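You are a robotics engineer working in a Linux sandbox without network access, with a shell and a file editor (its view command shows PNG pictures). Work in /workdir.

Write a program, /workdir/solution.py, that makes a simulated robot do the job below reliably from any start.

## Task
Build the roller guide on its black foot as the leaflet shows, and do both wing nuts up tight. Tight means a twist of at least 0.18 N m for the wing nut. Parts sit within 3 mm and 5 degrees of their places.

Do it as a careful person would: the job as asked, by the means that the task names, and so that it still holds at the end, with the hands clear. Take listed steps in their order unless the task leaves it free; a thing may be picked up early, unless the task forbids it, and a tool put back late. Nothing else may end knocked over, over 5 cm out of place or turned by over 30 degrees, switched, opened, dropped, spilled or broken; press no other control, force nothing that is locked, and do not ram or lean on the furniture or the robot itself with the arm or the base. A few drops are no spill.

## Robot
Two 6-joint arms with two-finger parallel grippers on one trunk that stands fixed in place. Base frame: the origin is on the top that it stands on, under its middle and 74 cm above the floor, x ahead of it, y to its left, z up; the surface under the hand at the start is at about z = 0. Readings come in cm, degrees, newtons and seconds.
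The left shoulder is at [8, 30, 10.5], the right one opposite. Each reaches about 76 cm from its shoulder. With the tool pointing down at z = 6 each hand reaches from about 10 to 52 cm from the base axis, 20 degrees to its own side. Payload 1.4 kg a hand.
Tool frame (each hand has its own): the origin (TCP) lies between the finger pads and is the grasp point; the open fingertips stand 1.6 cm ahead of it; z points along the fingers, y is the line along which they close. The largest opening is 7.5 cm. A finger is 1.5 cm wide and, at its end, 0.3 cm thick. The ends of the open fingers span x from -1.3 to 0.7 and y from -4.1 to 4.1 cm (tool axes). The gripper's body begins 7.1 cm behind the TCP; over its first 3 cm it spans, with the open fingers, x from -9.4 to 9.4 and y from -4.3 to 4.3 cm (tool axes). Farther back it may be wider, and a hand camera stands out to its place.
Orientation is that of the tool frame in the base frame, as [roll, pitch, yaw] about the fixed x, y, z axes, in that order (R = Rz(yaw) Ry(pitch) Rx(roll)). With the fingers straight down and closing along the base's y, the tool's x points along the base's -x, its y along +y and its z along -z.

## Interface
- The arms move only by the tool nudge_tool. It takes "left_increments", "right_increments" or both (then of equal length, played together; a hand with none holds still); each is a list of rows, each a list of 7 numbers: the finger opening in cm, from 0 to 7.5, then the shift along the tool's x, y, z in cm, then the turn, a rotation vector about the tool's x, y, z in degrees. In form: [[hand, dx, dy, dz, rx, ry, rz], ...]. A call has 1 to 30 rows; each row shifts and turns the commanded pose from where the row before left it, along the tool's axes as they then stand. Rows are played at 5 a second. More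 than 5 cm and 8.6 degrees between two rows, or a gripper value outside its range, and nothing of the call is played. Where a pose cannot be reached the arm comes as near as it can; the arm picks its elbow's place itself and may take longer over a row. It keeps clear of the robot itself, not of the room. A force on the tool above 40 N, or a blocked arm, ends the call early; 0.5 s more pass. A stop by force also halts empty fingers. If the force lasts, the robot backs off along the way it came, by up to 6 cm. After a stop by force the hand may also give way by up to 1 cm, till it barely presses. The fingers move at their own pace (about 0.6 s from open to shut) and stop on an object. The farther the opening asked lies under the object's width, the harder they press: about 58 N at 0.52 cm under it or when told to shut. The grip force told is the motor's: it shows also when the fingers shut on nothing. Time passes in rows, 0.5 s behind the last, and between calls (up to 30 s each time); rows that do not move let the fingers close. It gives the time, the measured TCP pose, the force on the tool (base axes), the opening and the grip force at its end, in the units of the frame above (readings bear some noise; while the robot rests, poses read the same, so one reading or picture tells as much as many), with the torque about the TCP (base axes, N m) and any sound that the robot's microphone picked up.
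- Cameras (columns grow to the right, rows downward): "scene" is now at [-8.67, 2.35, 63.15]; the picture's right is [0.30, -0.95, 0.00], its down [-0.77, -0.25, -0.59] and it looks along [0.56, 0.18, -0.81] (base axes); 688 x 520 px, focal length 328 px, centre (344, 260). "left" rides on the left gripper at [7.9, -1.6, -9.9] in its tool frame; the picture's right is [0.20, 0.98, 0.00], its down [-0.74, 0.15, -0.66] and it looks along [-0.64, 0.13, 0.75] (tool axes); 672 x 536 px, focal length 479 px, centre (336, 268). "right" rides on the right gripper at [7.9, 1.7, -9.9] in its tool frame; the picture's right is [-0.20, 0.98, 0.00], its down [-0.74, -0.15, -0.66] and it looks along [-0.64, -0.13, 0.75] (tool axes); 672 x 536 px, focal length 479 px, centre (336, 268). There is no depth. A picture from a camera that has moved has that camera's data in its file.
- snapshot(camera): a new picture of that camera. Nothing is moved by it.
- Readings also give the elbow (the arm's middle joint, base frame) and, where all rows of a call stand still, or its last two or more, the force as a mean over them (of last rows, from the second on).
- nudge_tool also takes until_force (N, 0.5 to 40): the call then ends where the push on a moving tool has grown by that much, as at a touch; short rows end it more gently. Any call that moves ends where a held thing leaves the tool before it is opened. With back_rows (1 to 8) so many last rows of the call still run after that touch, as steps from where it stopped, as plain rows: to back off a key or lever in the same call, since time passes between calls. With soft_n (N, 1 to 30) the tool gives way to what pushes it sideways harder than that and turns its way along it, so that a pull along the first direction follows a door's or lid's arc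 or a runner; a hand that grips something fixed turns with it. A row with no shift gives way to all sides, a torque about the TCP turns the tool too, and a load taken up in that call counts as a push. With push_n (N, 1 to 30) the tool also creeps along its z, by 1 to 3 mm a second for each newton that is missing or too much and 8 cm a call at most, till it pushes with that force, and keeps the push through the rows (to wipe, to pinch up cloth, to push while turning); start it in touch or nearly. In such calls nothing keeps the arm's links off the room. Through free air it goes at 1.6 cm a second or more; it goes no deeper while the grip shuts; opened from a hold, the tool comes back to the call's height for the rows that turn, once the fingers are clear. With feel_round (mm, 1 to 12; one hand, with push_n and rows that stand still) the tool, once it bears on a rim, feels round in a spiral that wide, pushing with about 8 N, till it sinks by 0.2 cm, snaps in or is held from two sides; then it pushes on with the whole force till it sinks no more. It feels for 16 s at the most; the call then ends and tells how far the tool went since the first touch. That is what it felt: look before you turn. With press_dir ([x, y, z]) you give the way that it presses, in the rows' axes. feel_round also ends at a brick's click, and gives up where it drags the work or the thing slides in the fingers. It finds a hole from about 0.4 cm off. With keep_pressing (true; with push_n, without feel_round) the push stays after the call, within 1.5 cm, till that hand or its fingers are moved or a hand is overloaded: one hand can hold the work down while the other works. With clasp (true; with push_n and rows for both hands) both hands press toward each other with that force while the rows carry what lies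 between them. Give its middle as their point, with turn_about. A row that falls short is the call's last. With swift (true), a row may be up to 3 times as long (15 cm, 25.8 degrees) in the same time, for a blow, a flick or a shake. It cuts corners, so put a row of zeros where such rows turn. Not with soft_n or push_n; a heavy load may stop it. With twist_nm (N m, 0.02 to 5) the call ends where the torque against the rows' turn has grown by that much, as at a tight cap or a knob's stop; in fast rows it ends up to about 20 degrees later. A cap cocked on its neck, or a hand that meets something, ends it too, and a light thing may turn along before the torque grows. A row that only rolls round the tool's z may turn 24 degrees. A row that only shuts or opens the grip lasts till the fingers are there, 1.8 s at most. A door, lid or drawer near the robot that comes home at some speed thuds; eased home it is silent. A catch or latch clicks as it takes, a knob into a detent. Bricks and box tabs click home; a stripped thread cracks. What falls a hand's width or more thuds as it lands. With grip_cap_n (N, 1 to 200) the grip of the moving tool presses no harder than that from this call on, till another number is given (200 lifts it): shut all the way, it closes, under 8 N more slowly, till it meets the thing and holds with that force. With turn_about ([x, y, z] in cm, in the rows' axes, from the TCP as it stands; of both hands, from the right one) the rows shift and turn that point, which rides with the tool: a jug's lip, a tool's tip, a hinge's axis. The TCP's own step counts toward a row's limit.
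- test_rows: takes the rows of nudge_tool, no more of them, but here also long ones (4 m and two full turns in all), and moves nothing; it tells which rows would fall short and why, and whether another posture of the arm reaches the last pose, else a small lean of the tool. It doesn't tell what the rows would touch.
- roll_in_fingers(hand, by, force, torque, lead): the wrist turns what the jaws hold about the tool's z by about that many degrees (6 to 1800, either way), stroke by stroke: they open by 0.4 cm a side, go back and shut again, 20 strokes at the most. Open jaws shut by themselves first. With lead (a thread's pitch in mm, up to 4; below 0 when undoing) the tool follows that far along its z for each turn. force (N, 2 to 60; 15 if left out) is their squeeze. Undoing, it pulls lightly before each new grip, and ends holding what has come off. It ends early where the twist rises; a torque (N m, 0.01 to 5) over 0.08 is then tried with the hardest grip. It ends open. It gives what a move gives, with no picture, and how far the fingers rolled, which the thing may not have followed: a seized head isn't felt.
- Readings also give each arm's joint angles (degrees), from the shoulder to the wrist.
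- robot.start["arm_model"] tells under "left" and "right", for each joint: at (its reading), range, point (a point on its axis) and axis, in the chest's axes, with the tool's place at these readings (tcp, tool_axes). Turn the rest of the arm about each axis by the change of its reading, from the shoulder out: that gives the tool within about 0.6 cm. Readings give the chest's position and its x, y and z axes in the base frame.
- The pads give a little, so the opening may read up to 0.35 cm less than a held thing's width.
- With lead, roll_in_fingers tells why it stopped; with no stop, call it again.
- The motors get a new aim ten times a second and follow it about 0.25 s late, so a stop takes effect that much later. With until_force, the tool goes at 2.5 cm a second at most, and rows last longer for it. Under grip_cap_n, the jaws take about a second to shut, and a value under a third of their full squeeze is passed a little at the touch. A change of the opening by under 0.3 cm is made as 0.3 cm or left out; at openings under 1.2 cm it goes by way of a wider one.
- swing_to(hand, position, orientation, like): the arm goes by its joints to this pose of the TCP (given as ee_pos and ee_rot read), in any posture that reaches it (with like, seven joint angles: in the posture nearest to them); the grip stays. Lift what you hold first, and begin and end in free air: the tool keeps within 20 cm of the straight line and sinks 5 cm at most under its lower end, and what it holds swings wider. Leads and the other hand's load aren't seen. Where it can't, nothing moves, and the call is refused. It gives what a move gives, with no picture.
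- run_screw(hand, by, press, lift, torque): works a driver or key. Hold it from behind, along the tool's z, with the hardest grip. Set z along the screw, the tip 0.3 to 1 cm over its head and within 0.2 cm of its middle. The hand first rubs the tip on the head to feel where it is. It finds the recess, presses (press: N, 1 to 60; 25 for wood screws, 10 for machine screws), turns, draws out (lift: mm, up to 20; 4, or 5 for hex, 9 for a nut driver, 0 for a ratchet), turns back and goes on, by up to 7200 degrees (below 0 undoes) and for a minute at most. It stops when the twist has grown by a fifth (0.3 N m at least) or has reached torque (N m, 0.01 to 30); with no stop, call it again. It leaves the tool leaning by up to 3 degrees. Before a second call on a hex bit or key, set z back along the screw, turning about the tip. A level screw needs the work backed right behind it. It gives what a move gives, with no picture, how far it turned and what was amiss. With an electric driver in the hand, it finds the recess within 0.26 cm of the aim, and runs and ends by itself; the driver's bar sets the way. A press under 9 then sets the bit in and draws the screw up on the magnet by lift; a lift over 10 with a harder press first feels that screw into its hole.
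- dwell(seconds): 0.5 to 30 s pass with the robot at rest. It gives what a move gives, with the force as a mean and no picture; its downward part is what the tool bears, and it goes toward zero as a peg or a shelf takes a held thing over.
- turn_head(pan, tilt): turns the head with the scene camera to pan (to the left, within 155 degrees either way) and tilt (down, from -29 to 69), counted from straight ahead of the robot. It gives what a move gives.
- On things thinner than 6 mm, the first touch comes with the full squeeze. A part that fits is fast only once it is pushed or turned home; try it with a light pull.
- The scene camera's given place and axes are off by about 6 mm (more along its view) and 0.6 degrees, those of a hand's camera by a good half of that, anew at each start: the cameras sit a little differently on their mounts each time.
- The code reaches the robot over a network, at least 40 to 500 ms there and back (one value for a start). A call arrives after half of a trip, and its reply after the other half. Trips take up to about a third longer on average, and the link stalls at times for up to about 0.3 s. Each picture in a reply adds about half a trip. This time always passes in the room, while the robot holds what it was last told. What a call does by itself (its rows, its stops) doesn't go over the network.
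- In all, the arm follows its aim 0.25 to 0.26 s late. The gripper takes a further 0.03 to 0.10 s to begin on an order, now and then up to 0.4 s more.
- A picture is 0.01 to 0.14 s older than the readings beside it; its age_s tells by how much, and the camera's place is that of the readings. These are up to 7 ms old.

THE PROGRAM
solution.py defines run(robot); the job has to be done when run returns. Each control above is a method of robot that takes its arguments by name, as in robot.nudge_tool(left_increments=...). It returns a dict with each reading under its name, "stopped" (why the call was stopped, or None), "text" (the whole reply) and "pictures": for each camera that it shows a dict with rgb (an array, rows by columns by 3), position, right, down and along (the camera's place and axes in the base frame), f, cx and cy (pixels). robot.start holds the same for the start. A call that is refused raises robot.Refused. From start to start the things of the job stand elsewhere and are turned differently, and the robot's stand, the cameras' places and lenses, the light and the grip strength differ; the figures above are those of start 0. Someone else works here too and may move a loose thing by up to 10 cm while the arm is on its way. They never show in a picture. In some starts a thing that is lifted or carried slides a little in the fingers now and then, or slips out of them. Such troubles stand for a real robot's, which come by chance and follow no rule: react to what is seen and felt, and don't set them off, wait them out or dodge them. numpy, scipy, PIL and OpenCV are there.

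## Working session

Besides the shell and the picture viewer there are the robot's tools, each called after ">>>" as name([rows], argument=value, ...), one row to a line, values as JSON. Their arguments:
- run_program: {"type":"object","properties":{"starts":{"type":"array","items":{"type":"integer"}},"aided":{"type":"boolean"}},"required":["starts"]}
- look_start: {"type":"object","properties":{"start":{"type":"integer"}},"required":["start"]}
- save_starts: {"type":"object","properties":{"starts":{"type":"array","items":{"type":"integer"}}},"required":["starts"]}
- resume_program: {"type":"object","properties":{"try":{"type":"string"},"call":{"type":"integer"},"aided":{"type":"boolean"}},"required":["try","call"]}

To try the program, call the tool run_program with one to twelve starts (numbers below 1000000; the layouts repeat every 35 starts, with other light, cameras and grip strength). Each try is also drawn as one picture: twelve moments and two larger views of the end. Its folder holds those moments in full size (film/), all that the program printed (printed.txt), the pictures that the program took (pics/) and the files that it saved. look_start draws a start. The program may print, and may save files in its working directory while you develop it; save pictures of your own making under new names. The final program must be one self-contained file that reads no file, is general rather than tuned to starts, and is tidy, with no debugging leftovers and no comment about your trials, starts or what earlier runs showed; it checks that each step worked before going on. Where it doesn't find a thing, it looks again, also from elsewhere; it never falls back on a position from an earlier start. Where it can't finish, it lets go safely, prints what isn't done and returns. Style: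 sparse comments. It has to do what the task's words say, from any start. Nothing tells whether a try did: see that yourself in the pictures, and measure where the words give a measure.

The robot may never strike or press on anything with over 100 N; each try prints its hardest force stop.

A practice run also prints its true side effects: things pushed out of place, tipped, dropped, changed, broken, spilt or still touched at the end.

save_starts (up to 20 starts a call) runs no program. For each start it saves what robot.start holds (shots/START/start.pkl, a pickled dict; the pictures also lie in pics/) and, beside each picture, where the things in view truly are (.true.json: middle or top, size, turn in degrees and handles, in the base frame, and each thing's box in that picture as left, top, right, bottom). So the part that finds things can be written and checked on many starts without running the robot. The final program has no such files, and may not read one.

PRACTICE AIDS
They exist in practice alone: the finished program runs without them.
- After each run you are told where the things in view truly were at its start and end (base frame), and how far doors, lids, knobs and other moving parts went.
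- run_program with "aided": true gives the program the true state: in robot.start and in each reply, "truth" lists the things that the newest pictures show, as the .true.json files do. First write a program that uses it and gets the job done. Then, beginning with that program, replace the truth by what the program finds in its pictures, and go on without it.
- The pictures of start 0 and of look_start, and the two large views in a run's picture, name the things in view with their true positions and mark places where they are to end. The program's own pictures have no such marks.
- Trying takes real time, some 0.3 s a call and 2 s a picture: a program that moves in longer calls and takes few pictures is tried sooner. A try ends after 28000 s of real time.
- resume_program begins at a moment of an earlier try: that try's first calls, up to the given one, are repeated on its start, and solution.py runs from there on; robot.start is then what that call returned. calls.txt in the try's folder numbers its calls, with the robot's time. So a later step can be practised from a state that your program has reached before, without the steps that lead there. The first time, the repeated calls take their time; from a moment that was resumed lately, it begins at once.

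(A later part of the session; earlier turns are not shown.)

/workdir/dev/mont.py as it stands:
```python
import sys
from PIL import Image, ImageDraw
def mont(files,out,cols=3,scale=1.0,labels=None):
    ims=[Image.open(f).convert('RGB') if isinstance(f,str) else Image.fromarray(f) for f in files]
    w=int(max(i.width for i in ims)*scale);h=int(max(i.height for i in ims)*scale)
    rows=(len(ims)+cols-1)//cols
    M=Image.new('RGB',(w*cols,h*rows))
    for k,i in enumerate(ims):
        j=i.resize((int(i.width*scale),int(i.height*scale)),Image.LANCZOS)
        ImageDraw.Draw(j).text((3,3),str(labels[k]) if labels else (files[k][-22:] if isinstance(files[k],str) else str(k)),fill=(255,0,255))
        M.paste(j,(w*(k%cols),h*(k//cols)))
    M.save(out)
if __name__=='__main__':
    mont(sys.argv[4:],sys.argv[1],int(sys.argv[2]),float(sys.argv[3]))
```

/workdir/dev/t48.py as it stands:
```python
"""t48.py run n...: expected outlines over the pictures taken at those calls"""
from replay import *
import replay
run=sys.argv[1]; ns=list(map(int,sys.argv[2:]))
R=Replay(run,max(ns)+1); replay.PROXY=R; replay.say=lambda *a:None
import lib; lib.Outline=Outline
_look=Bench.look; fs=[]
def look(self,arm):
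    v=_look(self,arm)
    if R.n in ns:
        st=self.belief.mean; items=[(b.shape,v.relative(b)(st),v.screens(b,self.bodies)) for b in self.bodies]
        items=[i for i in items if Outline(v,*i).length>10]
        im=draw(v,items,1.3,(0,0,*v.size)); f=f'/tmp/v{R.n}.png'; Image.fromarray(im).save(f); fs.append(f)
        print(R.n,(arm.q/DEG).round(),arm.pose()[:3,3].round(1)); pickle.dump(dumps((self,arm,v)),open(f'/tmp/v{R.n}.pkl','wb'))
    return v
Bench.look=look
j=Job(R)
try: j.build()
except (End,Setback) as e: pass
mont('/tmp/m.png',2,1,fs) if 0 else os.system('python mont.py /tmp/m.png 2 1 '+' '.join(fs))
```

```bash
cd /workdir && cat dev/src/f_view.py dev/src/h_spot.py
```

```text
# ---------------------------------------------------------------- seeing

TINTS = {"foot": "black", "axle": "grey", "washer": "gold", "bush": "orange", "roller": "orange",
         "spacer": "grey", "rail": "grey", "nut": "grey", "stand": "blue", "board": "blue", "tray": "blue",
         "jaws": "black", "leaflet": "grey"}
GUESSED, LIKELY, SURE = 0.01, 0.6, 3.0
PLATE = box((-9.6, 1.0), (-6.8, 6.8), (-9.3, -6.6))


class View(Picture):
    """A hand camera's picture, with the arm's posture."""

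    def __init__(self, reply, arm):
        super().__init__(reply["pictures"][arm.name])
        self.arm, self.q, self.opening = arm, arm.q, arm.opening

    def camera(self, state=None):
        return self.arm.true(self.q, state) @ self.arm.camera_mount(state)

    def relative(self, body):
        """The body's pose in the camera's frame, as a function of the state."""
        if body.holder is self.arm:
            return lambda state: inverse(self.arm.camera_mount(state)) @ body.local(state)
        return lambda state: inverse(self.camera(state)) @ body.pose(state)

    def jaw(self, side, state=None):
        return inverse(self.arm.camera_mount(state)) @ frame(side * self.opening / 2 * Y)

    def gripper(self):
        """The gripper's solids, each with the camera's pose in its frame."""
        return [(PLATE, self.arm.camera_mount())] + [(solid, inverse(self.jaw(side)))
                                                     for side in FINGERS for solid in FINGERS[side]]

    def screens(self, body, bodies):
        """The solids that may hide a body."""
        if body.kind == "jaws":
            return []
        screens, state = self.gripper(), self.arm.belief.mean
        middle = apply(self.relative(body)(state), body.shape.middle[None])[0]
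        to_camera = inverse(self.camera())
        for other in bodies:
            if other is not body and other.trust > GUESSED:
                pose = self.relative(other)(state) if other.holder is self.arm else to_camera @ other.pose()
                centre = apply(pose, other.shape.middle[None])[0]
                nearest = middle * np.clip(centre @ middle / (middle @ middle), 0, 1)
                if norm(centre - nearest) < body.shape.radius + other.shape.radius:
                    screens += [(solid, inverse(pose)) for solid in other.shape.solids]
        return screens

    def measure(self, body, bodies, drift=np.zeros(6)):
        """The best fit of a body around its expected pose, from which it may have drifted."""
        expected, cov = body.belief.spread(self.relative(body))
        cov = cov + body.noise(drift)
        screens = self.screens(body, bodies)
        outline = Outline(self, body.shape, expected, [])
        guesses = [expected]
        if outline.length > 30:
            J = outline.offsets(expected @ small(1e-4 * np.eye(6))).T / 1e-4
            if np.average(((J @ cov) * J).sum(1), weights=outline.weights) > 2.0 ** 2:
                guesses += self.candidates(body, expected, cov)
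        fits = [Fit(self, body.shape, expected, cov, screens, guess, self.tint(TINTS[body.kind])) for guess in guesses]
        return max(fits, key=lambda fit: fit.score * min(1, fit.length / 150) - 0.004 * fit.surprise ** 2)

    def candidates(self, body, expected, cov):
        rng, tint = np.random.default_rng(0), self.tint(TINTS[body.kind])
        yaws, count = [0.0], 4000
        if cov[5, 5] > (25 * DEG) ** 2:
            yaws, count = np.arange(-90, 90, 15) * DEG, 1500
            narrow = np.diag([1, 1, 1, 1, 1, 6 * DEG / np.sqrt(cov[5, 5])])
            cov = narrow @ cov @ narrow
        found = []
        for yaw in yaws:
            back = np.kron(np.eye(2), turn(-yaw * Z))
            found += search(self, body.shape, expected @ hinge(2, yaw), back @ cov @ back.T, tint, rng, count)
        return [pose for _, pose in sorted(found, key=lambda entry: -entry[0])[:4]]


# ---------------------------------------------------------------- finding things

HOLDERS = ("stand", "board", "tray")
ROUND = ("axle", "washer", "bush", "roller", "spacer")
NESTS = {"stand": ("axle", [(x, 0, 0.4) for x in STAND_HOLES]),
         "board": ("washer", [(x, -3, 1.7) for x in BOARD_PEGS]),
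         "tray": ("spacer", [(x, 0, 0.8) for x in TRAY_PEGS])}
DECKS = {"foot": FOOT_TOP, "stand": 2.2, "board": 0.8, "tray": 0.8}
Sighting = namedtuple("Sighting", "merit kind pose")


def postures(kind):
    """The ways a thing can rest, each as (pose, the yaws worth trying)."""
    radius, _, length = SHAPES[kind].corners.max(0)
    lying = frame((-length / 2, 0, radius)) @ hinge(1, np.pi / 2)
    half = np.arange(0, 180, 12) * DEG
    if kind == "nut":
        return [(np.eye(4), half), (frame((0, 0.85, 0.68)) @ hinge(0, 100 * DEG), np.r_[half, half + np.pi])]
    if kind == "axle":
        return [(lying, half)]
    if kind in ROUND:
        return [(np.eye(4), np.zeros(1))] + [(lying, half)] * (kind != "washer")
    return [(np.eye(4), np.arange(0, 180, 6) * DEG)]


def clouds(kind, pose):
    return [apply(pose, solid.corners) for solid in SHAPES[kind].solids]


def over(thing, pose, point):
    """Whether a point lies above the foot or a holder."""
    return np.all(np.abs(apply(inverse(pose), point[None])[0, :2]) < SHAPES[thing].corners.max(0)[:2])


def find_leaflet(picture):
    """The likeliest pose of the leaflet in a scene picture, and its merit."""
    red, blue, light = np.moveaxis(picture.colour - picture.wood, -1, 0)
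    woody = ((np.abs(red) < 0.06) & (np.abs(blue) < 0.06) & (light > -0.5)).astype(np.float32)
    edges = (np.hypot(*(norm(slope) for slope in picture.slopes)) > 5 * picture.faint).astype(np.float32)
    printed = np.minimum(cv2.GaussianBlur(edges, (0, 0), 2.5) / 0.4, 1) * (1 - woody)

    def on_sheet(across, heights):
        return np.array([(0.58 * z, y, z) for y in across for z in heights])

    across, heights = np.linspace(-19, 19, 9), np.linspace(2, 24.5, 7)
    cues = ((on_sheet(across, heights), printed, 2), (on_sheet((-24.5, 24.5), heights), printed, -1),
            (on_sheet(across, [0.9]), woody, -1), (on_sheet(across, [0]) - 1.5 * X, woody, 1))
    tries = np.mgrid[20:90:2.5, -60:61:3, -70:71:7].reshape(3, -1).T
    for step in (1, 0.3, 0):
        poses = inverse(picture.pose) @ frame(tries * (1, 1, 0)) @ hinge(2, tries[:, 2] * DEG)
        merits = sum(weight * sample(image, picture.project(apply(poses, points))).mean(1)
                     for points, image, weight in cues)
        best = tries[merits.argmax()]
        tries = best + step * np.mgrid[-3:3:9j, -3:3:9j, -7:7:9j].reshape(3, -1).T
    return merits.max(), standing(*best[:2], 0, best[2] * DEG)


def locate_leaflet(pictures):
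    """The leaflet's pose from the picture that shows it best, drawn to its edges."""
    (_, pose), picture = max(((find_leaflet(picture), picture) for picture in pictures), key=lambda entry: entry[0][0])
    shape, cov = SHAPES["leaflet"], np.diag(slack(2.5, 0.3, 1.0, 4) ** 2)
    expected = inverse(picture.pose) @ pose
    guesses = search(picture, shape, expected, cov, np.ones(picture.size[::-1], np.float32), np.random.default_rng(0))
    fit = max((Fit(picture, shape, expected, cov, [], guess) for _, guess in guesses + [(0, expected)]),
              key=lambda fit: fit.score)
    pose = picture.pose @ fit.pose if fit.score > 0.5 else pose
    return standing(*pose[:2, 3], 0, heading(pose))


def swollen(mask, cells):
    disc = cv2.getStructuringElement(cv2.MORPH_ELLIPSE, (2 * cells + 1,) * 2)
    return cv2.dilate(mask.astype(np.uint8), disc) > 0


class TopView:
    """A picture laid onto the table's plane, in which things are spotted by their silhouettes."""

    CELL = 0.15

    def __init__(self, picture, camera, low, high, screens=()):
        self.eye, self.low = camera[:3, 3], np.asarray(low, float)
        cells = np.dstack(np.meshgrid(*(np.arange(a, b, self.CELL) for a, b in zip(low, high)), [0.0]))
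        seen = apply(inverse(camera), cells)
        pixels = picture.project(seen)
        self.shown = picture.inside(pixels, 0) & (seen[..., 2] > 2)
        for solid, to_solid in screens:
            self.shown[self.shown] = ~solid.hides(apply(to_solid, seen[self.shown]), to_solid[:3, 3], 0.25)
        colour = sample(picture.colour - picture.wood.astype(np.float32), pixels)
        change = colour
        for scale in ((0.08, 0.08, 0.5), (0.05, 0.06, 0.2)):
            woody = (norm(change / scale) < 1) & self.shown
            weight = woody[..., None].astype(np.float32)
            sums = cv2.blur(np.dstack([colour * weight, weight]), (45, 45))
            change = colour - sums[..., :3] / (sums[..., 3:] + 0.02)
        red, blue, light = np.moveaxis(change, -1, 0)
        self.odd = (norm(change / (0.06, 0.07, 0.22)) > 1) | ~self.shown
        self.blue = blue - red > 0.48
        self.orange = (red > 0.15) & (red > -0.55 * blue)
        self.gold = (blue < -0.14) & ~self.orange
        self.black = (light < -0.55) & (blue > 0.05) & ~swollen(self.blue, 2)
        self.grey = self.odd & ~swollen(self.blue | self.orange | self.gold, 2)
        self.white = self.odd & (light > -0.05) & ~self.gold
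        self.ground, self.light = ~self.odd | self.blue, colour[..., 2]

    def cells(self, points):
        reach = self.eye[2] / np.maximum(self.eye[2] - points[..., 2:], 3)
        return ((self.eye + (points - self.eye) * reach)[..., :2] - self.low) / self.CELL

    def paint(self, canvas, clouds, corner=0, grow=0):
        """Draw the silhouettes of clouds of points."""
        for points in clouds:
            hull = cv2.convexHull((16 * (self.cells(points) - corner)).astype(np.int32))
            cv2.fillConvexPoly(canvas, hull, 1, shift=4)
            if grow:
                cv2.polylines(canvas, [hull], True, 1, int(2 * grow / self.CELL), shift=4)
        return canvas

    def silhouette(self, clouds, grow=0):
        return self.paint(np.zeros(self.shown.shape, np.uint8), clouds, grow=grow) > 0

    def hide(self, clouds, grow):
        self.shown &= ~self.silhouette(clouds, grow)

    def hide_robot(self, clouds, grow):
        """Leave out a part of the robot; what is orange there belongs to a thing close by."""
        robot = self.silhouette(clouds, grow)
        self.shown &= ~robot | self.orange
        self.ground |= robot & swollen(self.orange, 11)

    def place(self, cell, height):
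        """The point at a height that is seen in front of a cell."""
        return self.eye + (np.r_[self.low + self.CELL * cell, 0] - self.eye) * (1 - height / self.eye[2])

    def matches(self, kind, mask, cell, scope, decks):
        """For each way a thing may rest near a cell, how much of a mask it explains, and the sighting."""
        shape = SHAPES[kind]
        rim = int(max(0.6, 0.25 * shape.radius) / self.CELL)
        images = [np.pad(image, 1).view(np.uint8) for image in (self.shown, mask & self.shown)]
        for rest, yaws in postures(kind):
            middle = apply(rest, shape.middle[None])[0, 2]
            deck = max([DECKS[thing] for thing, pose in decks
                        if over(thing, pose, self.place(cell, DECKS[thing] + middle))], default=0)
            spot = frame(self.place(cell, deck + middle) - middle * Z)
            half = int(norm(self.cells(apply(spot @ rest, shape.corners)) - cell).max() * 1.15) + rim
            size = (2 * (half + scope) + 1,) * 2
            shown, filled = (cv2.getRectSubPix(image, size, (cell + 1).tolist(), None, cv2.CV_32F) for image in images)
            for yaw in yaws:
                pose = spot @ hinge(2, yaw) @ rest
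                stamp = self.paint(np.zeros((2 * half + 1,) * 2, np.float32), clouds(kind, pose), cell - half)
                hits, area, near = (cv2.matchTemplate(image, pattern, cv2.TM_CCORR) for image, pattern in
                                    ((filled, stamp), (shown, stamp), (filled, np.float32(swollen(stamp, rim)))))
                merits = hits / (np.maximum(area, 0.5 * area + 0.4 * stamp.sum()) + near - hits)
                _, merit, _, best = cv2.minMaxLoc(merits)
                shift = self.place(cell + best - scope, deck + middle) - self.place(cell, deck + middle)
                merit -= 0.07 * (lean(rest) > 1)
                yield merit ** 2 * hits[best[::-1]], Sighting(merit, kind, frame(shift) @ pose)

    def spot(self, kinds, seeds, mask, areas, least, decks=()):
        """Things that fill the mask around those blobs of seeds whose area lies in a range."""
        _, labels, stats, _ = cv2.connectedComponentsWithStats((seeds & self.shown).view(np.uint8))
        sizes = stats[:, 4] * self.CELL ** 2
        found = []
        for label in np.flatnonzero((sizes > areas[0]) & (sizes < areas[1])):
            blob = (labels == label) & seeds
            around = swollen(blob, 11) & ~swollen(blob, 5)
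            if self.ground[around].mean() < 0.55 or blob[[0, -1]].any() or blob[:, [0, -1]].any():
                continue
            while (blob & self.shown).sum() * self.CELL ** 2 > areas[0]:
                cells = np.argwhere(blob & self.shown)[:, ::-1]
                cell, scope = cells.mean(0).round(), int(0.3 * np.ptp(cells, axis=0).max()) + 8
                matches = [match for kind in kinds for match in self.matches(kind, mask, cell, scope, decks)]
                _, best = max(matches, key=lambda match: match[0])
                covered = self.silhouette(clouds(best.kind, best.pose), 0.45)
                if best.merit < least or not (covered & blob & self.shown).any():
                    break
                found.append(best)
                blob &= ~covered
                if best.kind not in DECKS:
                    self.shown &= ~covered
        return found

    def big_things(self):
        """The foot and the holders."""
        laden = swollen(self.blue | self.gold | self.orange, 2)
        found = self.spot(["foot"], self.black, self.odd & ~self.blue, (30, 400), 0.6)
        found += self.spot(HOLDERS, self.blue, laden, (20, 500), 0.5)
        for k, (merit, kind, pose) in enumerate(found):
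            if kind == "board":
                pose = max(pose, pose @ hinge(2, np.pi), key=lambda T: self.gold[self.silhouette(
                    [apply(T @ frame(nest), SHAPES["washer"].corners) for nest in NESTS[kind][1]])].sum())
                found[k] = Sighting(merit, kind, pose)
        return found

    def parts(self, decks, close=False):
        """The parts on the table and on the decks, given as (kind, pose). Steel on a deck shows only from close."""
        found = []
        for thing, pose in decks:
            if thing == "foot" and close:
                cells = self.silhouette(clouds(thing, pose), 0.3)
                dim = self.light < np.median(np.r_[self.light[cells & self.shown & self.black], -1.1]) + 0.4
                self.ground |= cells
                self.grey &= ~(cells & swollen(dim, 1))
                self.hide(clouds(thing, pose)[1:] + [apply(pose, circle(0.75, FOOT_TOP, x)) for x in SOCKETS], 0.15)
            kind, nests = NESTS.get(thing, (None, ()))
            for nest in nests:
                cloud = clouds(kind, pose @ frame(nest))
                cells = self.silhouette(cloud) & self.shown
                filling = self.gold if kind == "washer" else self.odd & ~self.blue
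                merit = filling[cells].sum() / (cells.sum() + 20)
                if merit > (0.3 if thing == "tray" else 0.15):
                    found.append(Sighting(merit, kind, pose @ frame(nest)))
                    self.hide(cloud, 0.45)
        turned = ~swollen(~swollen(self.orange | self.white, 4), 3)
        found += self.spot(["roller", "bush"], self.orange, turned, (0.8, 40), 0.4, decks)
        found += self.spot(["washer"], self.gold, self.gold, (2, 20), 0.45, decks)
        for thing, pose in decks if not close else ():
            self.hide(clouds(thing, pose), 0.75)
        found += self.spot(["rail"], self.grey, self.grey, (20, 150), 0.55)
        return found + self.spot(["spacer", "nut", "axle"], self.grey, self.grey, (1.1, 25), 0.45, decks)
```

```bash
cd /workdir && cat dev/src/j_bench.py
```

```text
# ---------------------------------------------------------------- the bench

HEAD_SWEEPS = ([(45, 55), (0, 55), (-45, 55)], [(25, 48), (-20, 48), (70, 62), (-75, 66)])
GOOD = {"nut": 0.5, "leaflet": 0.5}
TRIES = 3
NUDGE, SHOVE = slack(0.25, 0.01, 0.1, 2), slack(1.2, 0.01, 0.1, 8)


def good(body, fit):
    return fit.score > GOOD.get(body.kind, 0.6)


def missing(fit):
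    """Whether a large thing is not there, though its place is in plain view."""
    return fit.score < 0.45 and fit.length > 300


def vague(kind, pose, error):
    """The uncertainty of a thing that is known by its silhouette."""
    return slack(error, yaw=30 if kind == "nut" else 12 if not upright(pose) else 0 if kind in ROUND else 5)


def merged(sightings):
    """One sighting for each group that shows the same thing, with the merits added up."""
    groups = []
    for sighting in sorted(sightings, key=lambda s: -s.merit):
        reach = 5.0 if sighting.kind in DECKS else 2.4
        group = next((g for g in groups if TINTS[g[0].kind] == TINTS[sighting.kind]
                      and norm(centre(g[0]) - centre(sighting)) < reach), None)
        group.append(sighting) if group else groups.append([sighting])
    for group in groups:
        parties = ([s for s in group if s.kind == leader.kind and upright(s.pose) == upright(leader.pose)]
                   for leader in group)
        party = max(parties, key=lambda members: sum(s.merit ** 3 for s in members))
        shift = np.mean([centre(s) for s in party], 0) - centre(party[0])
        yield Sighting(sum(s.merit for s in party), party[0].kind, frame(shift * (1, 1, 0)) @ party[0].pose)


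def best_of_each(sightings):
    return list({s.kind: s for s in sorted(sightings, key=lambda s: s.merit) if s.merit > 0}.values())


def centre(sighting):
    return apply(sighting.pose, SHAPES[sighting.kind].middle[None])[0]


class Bench:
    """The things on the table as far as they are known, and the ways of looking at them."""

    def __init__(self, robot):
        self.robot, self.belief = robot, Belief()
        self.arms = left, right = [Arm(robot, name, self.belief) for name in ("left", "right")]
        left.twin, right.twin = right, left
        self.bodies, self.built, self.calibrated, self.decoys = [], [], [], []
        self.foot = self.leaflet = None
        self.surveys = 0
        for arm in self.arms:
            jaws = self.add("jaws", np.eye(4), slack(0.02, 0.02, 0.1, 0.1), arm)
            view = View(robot.start, arm)
            fit = view.measure(jaws, [])
            if fit.score > 0.3:
                self.belief.update(view.relative(jaws), fit)
            self.forget(jaws)

    def add(self, kind, pose, sigmas, holder=None, trust=0.0):
        self.bodies.append(Body(self.belief, kind, pose, sigmas, holder, trust))
        return self.bodies[-1]

    def forget(self, body):
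        if body in self.bodies:
            for child in [other for other in self.bodies if other.holder is body]:
                self.forget(child)
            self.bodies.remove(body)
            self.belief.spare.append(body.part)

    def loose(self):
        """The holders and the parts that are neither built in nor held."""
        kept = [self.foot, self.leaflet] + self.built + [arm.load for arm in self.arms]
        return [body for body in self.bodies if body not in kept]

    def vacant(self):
        return [seat for seat in SEATS if seat not in [part.seat for part in self.built]]

    def obstacles(self, mover, *ignored):
        """Points on the things and on the other arm; with no mover, on all of the robot's stand."""
        points = [apply(body.pose(), BACKDROP if body is self.leaflet else body.shape.skin)
                  for body in self.bodies if body not in ignored and body.holder not in self.arms]
        points += [COLUMN + arm.base * (1, 1, 0) for arm in self.arms if arm is not mover]
        return np.vstack(points + [TRUNK] * (mover is None))

    # ------------------------------------------------------------ moving

    def travel(self, arm, goal, grip=None):
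        """Go to a posture, over the things on the table."""
        opening, obstacles = grip or arm.opening, self.obstacles(arm)
        path, margin = route(arm, arm.q, goal, opening, obstacles)
        if margin < -0.3:
            ends = [np.r_[q[0], HIGH[1:]] for q in (arm.q, goal)]
            legs = [route(arm, a, b, opening, obstacles) for a, b in zip([arm.q] + ends, ends + [goal])]
            if min(leg[1] for leg in legs) > margin:
                path = np.vstack([leg[0] for leg in legs])
                margin = min(leg[1] for leg in legs)  #D
        margin < -0.3 and say('route margin', margin)  #D
        self.move(arm, path, 3.5, grip=grip)

    def move(self, arm, path, pace, grip=None):
        if not arm.follow(path, pace, grip):
            raise Setback(f"the {arm.name} arm was stopped: {arm.stopped}")

    def rise(self, arm, height, pace=1.5):
        """Lift the hand, swerving where it cannot go straight up."""
        def merit(path, most, penalty=0.0):
            fits = arm.room(path).min() > min(arm.room(arm.q), 2 * DEG) - DEG and path[:, 2].min() > 30 * DEG
            return min(self_gap(arm, path, arm.opening).min(), most) - penalty - 9 * (not fits)

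        start = arm.pose()
        out = unit((start[:3, 3] - arm.base) * (1, 1, 0))
        swung = arm.lowered(arm.q, np.zeros((1, 3)), start[2, 3] + height)
        options = [(min(self_gap(arm, np.linspace(arm.q, swung, 9)[1:], arm.opening).min(), 0.3) - 0.2, swung)]
        for back in (0, 0.25, -0.25, 0.6, -0.6, 1.2):
            path = arm.line(raised(start, min(height, 2.0)), frame(height * (Z - back * out)) @ start)
            options.append((merit(path, 0.3, 0.15 * abs(back)), path))
        for slant in circle(height, height, sides=12):
            path = arm.line(frame(slant) @ start)
            options.append((merit(path, -0.3), path))
        self.move(arm, max(options, key=lambda option: option[0])[1], pace)

    def park(self, arm):
        parked = PARKED * (np.sign(arm.base[1]), 1, 1, 1, 1, 1)
        if norm(arm.q - parked) > 10 * DEG:
            high = np.r_[arm.q[0], HIGH[1:]]
            rise = route(arm, arm.q, high, arm.opening, self.obstacles(arm))[0] if self.bodies else high
            self.move(arm, np.vstack([rise, np.r_[parked[0], HIGH[1:]], parked]), 4.0)

    # ------------------------------------------------------------ the scene camera

    def survey(self):
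        """Find everything anew, with the arms out of the way."""
        for arm in self.arms:
            self.park(arm)
        pictures = []
        for pan, tilt in HEAD_SWEEPS[self.surveys % 2]:
            self.robot.turn_head(pan=pan, tilt=tilt)
            pictures.append(Picture(self.robot.snapshot(camera="scene")["pictures"]["scene"]))
        self.surveys += 1
        if not self.leaflet:
            self.leaflet = self.add("leaflet", locate_leaflet(pictures), slack(1.2, 0.05, 0.5, 2), trust=1)
        for body in self.loose():
            self.forget(body)
        tops = [self.table_in(picture) for picture in pictures]
        bigs = [best_of_each(map(self.weighed, top.big_things())) for top in tops]
        decks = best_of_each(merged(sum(bigs, [])))
        for deck in decks:
            self.enter(deck._replace(merit=deck.merit / len(tops)), 1.1)
        if not self.foot:
            raise Lost("the foot was not seen")
        if all(deck.kind != "foot" for deck in decks):
            decks.append(Sighting(0, "foot", self.foot.pose()))
        parts = []
        for top, own in zip(tops, bigs):
            own = dict(next((s for s in own if s.kind == deck.kind and norm(centre(s) - centre(deck)) < 4), deck)[1:]
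                       for deck in decks)
            foot = nearest_twin(own["foot"], self.foot.pose())
            top.hide([cloud for body in self.built for cloud in clouds(body.kind, foot @ body.local())], 0.9)
            parts += [s for s in top.parts(own.items()) if self.on_bench(centre(s))]
        for part in sorted(merged(parts), key=lambda s: -s.merit):
            self.enter(part._replace(merit=part.merit / len(tops)), 1.1)
        say('survey', *['%s(%.0f,%.0f)%.1f' % (b.kind[:3], *b.middle()[:2], b.trust) for b in self.bodies])  #D

    def weighed(self, sighting):
        """A sighting of the foot or a holder, with the merit that is left in view of what is known."""
        merit, place = sighting.merit * self.on_bench(centre(sighting)), centre(sighting)
        if sighting.kind == "foot" and self.foot and self.foot.trust >= SURE:
            merit *= norm(place - self.foot.middle()) < 15
        elif sighting.kind == "foot":
            merit = merit ** 4 * 0.2 ** sum(norm(place - decoy) < 8 for decoy in self.decoys)
        return sighting._replace(merit=merit)

    def table_in(self, picture):
        top = TopView(picture, picture.pose, (-25, -70), (88, 85))
        for arm in self.arms:
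            top.hide_robot(arm_clouds(arm, arm.q, arm.opening), 1.2)
        top.hide_robot([solid.corners for solid in POLE], 1.5)
        top.hide([apply(self.leaflet.pose(), np.array(leaflet(18)))], 1.0)
        return top

    def on_bench(self, place):
        behind = apply(inverse(self.leaflet.pose()), place[None])[0, 0]
        return -68 < behind < 16 and min(norm(place - arm.base) for arm in self.arms) < 75

    def enter(self, sighting, error):
        """Take a sighting into the list of things."""
        trust, kind, pose = sighting
        if kind == "foot":
            if not self.foot or self.foot.trust < SURE:
                self.forget(self.foot)
                if pose[:2, 0] @ (self.arms[0].base - pose[:3, 3])[:2] < 0:
                    pose = pose @ hinge(2, np.pi)  # so that the far seats are filled first
                self.foot = self.add(kind, pose, slack(error, yaw=4), trust=0.5)
            else:
                pose = nearest_twin(pose, self.foot.pose())
                if norm(gap(pose, self.foot.pose()) * (1, 1, 0, 0, 0, 12)) > 3.5:
                    self.foot.reset(pose, slack(1.6, yaw=6))
            return
        for holder in self.bodies:
            nested, nests = NESTS.get(holder.kind, (None, ()))
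            for nest in nests if nested == kind and upright(pose) else ():
                off = pose[:3, 3] - apply(holder.pose(), np.array([nest]))[0]
                if norm(off) < 2.2 and abs(pose[2, 3] - nest[2]) < 0.1:
                    for twin in [b for b in self.bodies if b.holder is holder and norm(b.local()[:3, 3] - nest) < 1]:
                        self.forget(twin)
                    return self.add(kind, frame(nest), slack(0.1, 0.02, 1.0 if kind == "axle" else 0.2), holder, trust)
        if trust < 0.35 and any(body.trust > trust and body.distance(centre(sighting)) < 1.6
                                for body in self.loose() if body.kind not in DECKS or pose[2, 3] < 0.75):
            return
        body = self.add(kind, pose, vague(kind, pose, error), trust=trust)
        if kind in NESTS and any(seat.kind == NESTS[kind][0] for seat in self.vacant()):
            for nest in NESTS[kind][1]:
                self.enter(Sighting(GUESSED, NESTS[kind][0], body.pose() @ frame(nest)), error)
        return body

    # ------------------------------------------------------------ the hand cameras

    def look(self, arm):
        return View(self.robot.snapshot(camera=arm.name), arm)

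    def track(self, view, body, *drifts, wary=False):
        """Learn from a body in a picture; if it fits badly, allow that it has drifted. Gives the fit."""
        fit, drifted = view.measure(body, self.bodies), None
        for rank, drift in enumerate(drifts, 1):
            if fit.score < 0.78 or (wary and rank == 1):
                other = view.measure(body, self.bodies, drift)
                needed = 0.07 * rank + (body.holder is view.arm) * min(0.2 * norm(gap(other.pose, fit.pose)[:3]), 0.1)
                if other.score > max(fit.score + needed, 0.45) and other.length > 0.6 * fit.length:
                    fit, drifted = other, drift
        before = body.local()  #D
        if fit.score > 0.45 and (body.trust >= SURE or good(body, fit)):
            if drifted is not None:
                body.loosen(drifted)
            self.belief.update(view.relative(body), fit)
            body.trust = SURE
        note(body, fit, before, drifted)  #D
        return fit

    def look_round(self, view, part, radius=13.0):
        """Make sure of the things that stand near a part; the large ones come first."""
        place = part.middle()
        near = [body for body in self.loose() + [self.foot, self.leaflet]
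                if body is not part and (body is part.holder or body.distance(place) < radius)]
        doubtful = []
        for body in sorted(near, key=lambda body: (body is not part.holder, -body.shape.radius)):
            if body.kind in DECKS or body.trust < SURE:
                fit = self.track(view, body, *[NUDGE] * (body.kind in DECKS))
                if body.trust < SURE and fit.share > 0.7 and body.kind in GRIPS and not body.holder:
                    doubtful.append(body)
        return doubtful

    def sightings(self, view, place):
        """The loose parts that a hand camera sees around a place."""
        top = TopView(view, view.camera(), place[:2] - 17, place[:2] + 17, view.gripper())
        decks = [(body.kind, body.pose()) for body in self.bodies if body.kind in DECKS]
        top.hide([apply(self.leaflet.pose(), np.array(leaflet(18)))], 1.0)
        top.hide_robot([solid.corners + arm.base * (1, 1, 0) for arm in self.arms for solid in ARM_BASE], 1.0)
        top.hide_robot([POLE[0].corners], 1.0)
        top.hide([cloud for body in self.built for cloud in clouds(body.kind, body.pose())], 0.3)
        return [s for s in top.parts(decks, close=True) if self.on_bench(centre(s))]

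    def twins(self, kind, place):
        """The loose things that may be the same as one seen at a place."""
        return [body for body in self.loose() if TINTS[body.kind] == TINTS[kind] and norm(body.middle() - place) < 2.8]

    def clashes(self, part, pose):
        """Whether a loose part at a pose would reach into what is built, other than a pin that it stands on."""
        points, radius = apply(pose, part.shape.skin), part.shape.corners[:, 1].max()
        for body in [self.foot] + self.built if not part.holder else ():
            pin = norm((body.pose() - pose)[:2, 3]) < 0.5 and body.shape.corners[:, 1].max() < radius
            inside = apply(inverse(body.pose()), points)
            if not pin and min(solid.distance(inside).min() for solid in body.shape.solids) < -0.45:
                return True
        return False

    def spot(self, view, place):
        """Enter the parts around a place, in exchange for those that were vaguely known. Gives the sure ones."""
        sure = []
        for sighting in self.sightings(view, place):
            twins = self.twins(sighting.kind, centre(sighting))
            if any(twin.trust >= SURE for twin in twins):
                continue
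            for twin in twins:
                self.forget(twin)
            body = self.enter(sighting._replace(merit=1 + sighting.merit), 0.7 if view.arm in self.calibrated else 2.5)
            if not body.holder:
                self.reconsider(view, body)
            fit = view.measure(body, self.bodies)
            say('spotted', sighting.kind, centre(sighting), sighting.merit, '%.2f/%d/%.1f' % (fit.score, fit.length, fit.surprise))  #D
            plain = fit.score + sighting.merit > 1.35 and fit.length > 110 and fit.surprise < 2.8
            if good(body, fit) and (body.holder or plain) and not self.clashes(body, view.camera() @ fit.pose):
                self.track(view, body)
                sure.append(body)
            elif self.foot.distance(body.middle()) < 4 and not twins:
                self.forget(body)
            else:
                body.failures = min([twin.failures for twin in twins], default=TRIES)
        return sure

    def reconsider(self, view, part):
        """A part may stand otherwise than was thought, or on another level; keep what fits the picture best."""
        def rating(fit):
            return fit.score * min(1, fit.length / 120)

        best, place, eye = rating(view.measure(part, self.bodies, SHOVE)), part.middle(), view.camera()[:3, 3]
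        if best > 0.88:
            return
        levels = {0} | {DECKS[body.kind] for body in self.bodies if body.kind in DECKS and body.distance(place) < 4}
        poses = [part.pose()] + [standing(*place[:2])] * (not upright(part.pose()) and part.kind != "axle")
        poses += [s.pose for s in self.sightings(view, place) if s.kind == part.kind and norm(centre(s) - place) < 3.5]
        others = [body for body in self.bodies if body is not part]
        for pose, level in itertools.product(poses, levels):
            middle = apply(pose, part.shape.middle[None])[0]
            rise = level - apply(pose, part.shape.corners)[:, 2].min()
            pose = frame((eye - middle) * rise / (eye - middle)[2]) @ pose
            rival = self.add(part.kind, pose, vague(part.kind, pose, 0.6))
            fit = view.measure(rival, others)
            self.forget(rival)
            say('   rival', level, upright(pose), '%.2f against %.2f' % (rating(fit), best))  #D
            if rating(fit) > max(best + 0.04, 0.6) and not self.clashes(part, view.camera() @ fit.pose):
                best = rating(fit)
                part.reset(pose, vague(part.kind, pose, 0.6))

    def viewpoints(self, arm, place, count):
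        """Postures, unlike one another, from which the hand camera sees a place."""
        bearing = np.arctan2(*(place - arm.base)[1::-1])
        yaw, pitch, distance = np.array(list(itertools.product(
            (0, 45, -45, 80, -80), (10, 0, 25, 40, 55, -15, -30), (24, 20, 29, 36)))).T
        sight = unit(arm.nominal_mount[:3, 2] + 0.3 * Z + 0.1 * X)
        q = arm.reach(frame(place) @ pointing(bearing + yaw * DEG, pitch * DEG)
                      @ frame(-arm.nominal_mount[:3, 3] - np.outer(distance, sight)))
        free = (arm.room(q) > 4 * DEG) & (apply(arm.true(q), hand_corners(arm, OPEN))[..., 2].min(1) > 8.5)
        space = np.zeros(len(q))
        space[free] = clearance(arm, q[free], OPEN, self.obstacles(arm))
        costs = np.abs(pitch) / 90 + (distance - 24).clip(0) / 12 + (pitch < 0) * 0.5 + 2 * (3.2 - space).clip(0)
        q, costs, chosen = q[space > 1.6], costs[space > 1.6], []
        for _ in range(min(count, len(q))):
            apart = np.min([norm(q - other) for other in chosen], 0) if chosen else -awkwardness(arm, q)
            chosen.append(q[np.argmax(apart - costs - 99 * (apart == 0) * bool(chosen))])
        for _ in range(len(chosen)):
            yield chosen.pop(int(np.argmin(norm(np.array(chosen) - arm.q)) if _ else 0))

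    def make_way(self, arm):
        for other in self.arms:
            if other is not arm:
                self.park(other)

    def ready(self, arm, part):
        """Clear the way for an arm; at its first use, learn its errors by looking at a thing from all round."""
        self.make_way(arm)
        if arm not in self.calibrated:
            mark, views = self.foot if norm(self.foot.middle() - arm.base) < 56 else part, []
            for q in self.viewpoints(arm, mark.middle() * (1, 1, 0.5), 7):
                self.travel(arm, q, OPEN)
                views.append(self.look(arm))
            self.calibrate(arm, mark, views)

    def calibrate(self, arm, mark, views):
        """Fit a thing in all views; while the fits are poor, begin anew with another view."""
        belief, results = self.belief, []
        before = belief.mean, belief.cov, mark.trust
        for first in range(len(views)):
            belief.mean, belief.cov, mark.trust = before[0].copy(), before[1].copy(), before[2]
            scores = []
            for view in views[first:] + views[:first]:
                scores.append(self.track(view, mark, *[SHOVE] * (not scores)).score)
                belief.fade(arm.lash, 0, BACKLASH)
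            results.append((np.mean(scores) - GOOD.get(mark.kind, 0.6), (belief.mean, belief.cov, mark.trust)))
            say('calibrated', first, np.mean(scores))  #D
            if results[-1][0] > 0.18:
                break
        margin, best = max(results, key=lambda result: result[0], default=(0, before))
        belief.mean, belief.cov, mark.trust = best if margin > 0 else before
        if margin <= 0:
            self.decoys.append(mark.middle())
            raise Lost(f"the {mark.kind} is not where it was seen")
        self.calibrated.append(arm)

    def distrust(self):
        """Have the errors of the empty-handed arms learnt again."""
        for arm in [arm for arm in self.calibrated if not arm.load]:
            self.belief.loosen(arm.errors, 0.5 * link_errors())
            self.calibrated.remove(arm)
```

```bash
cd /workdir/dev && export OMP_NUM_THREADS=1 && time SRC=/workdir/dev/src_v11 python t48.py ../runs/047_start1012 209 211 241 243 2>&1 | tail -8
```

```text
209 [-18.  55.  22.  74. -19. -44.] [60.7 16.3  7. ]
211 [-6. 47. 40. 53. 27. 32.] [63.4 19.   7.9]
241 [ 2. 16. 78. 38.  1. -2.] [54.6 31.7 12. ]
243 [ 6. 58. 25. 41.  7.  4.] [72.5 35.5  7.6]
Setback: no way to take the bush
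real	2m39.998s
user	2m26.298s
sys	0m0.874s
```

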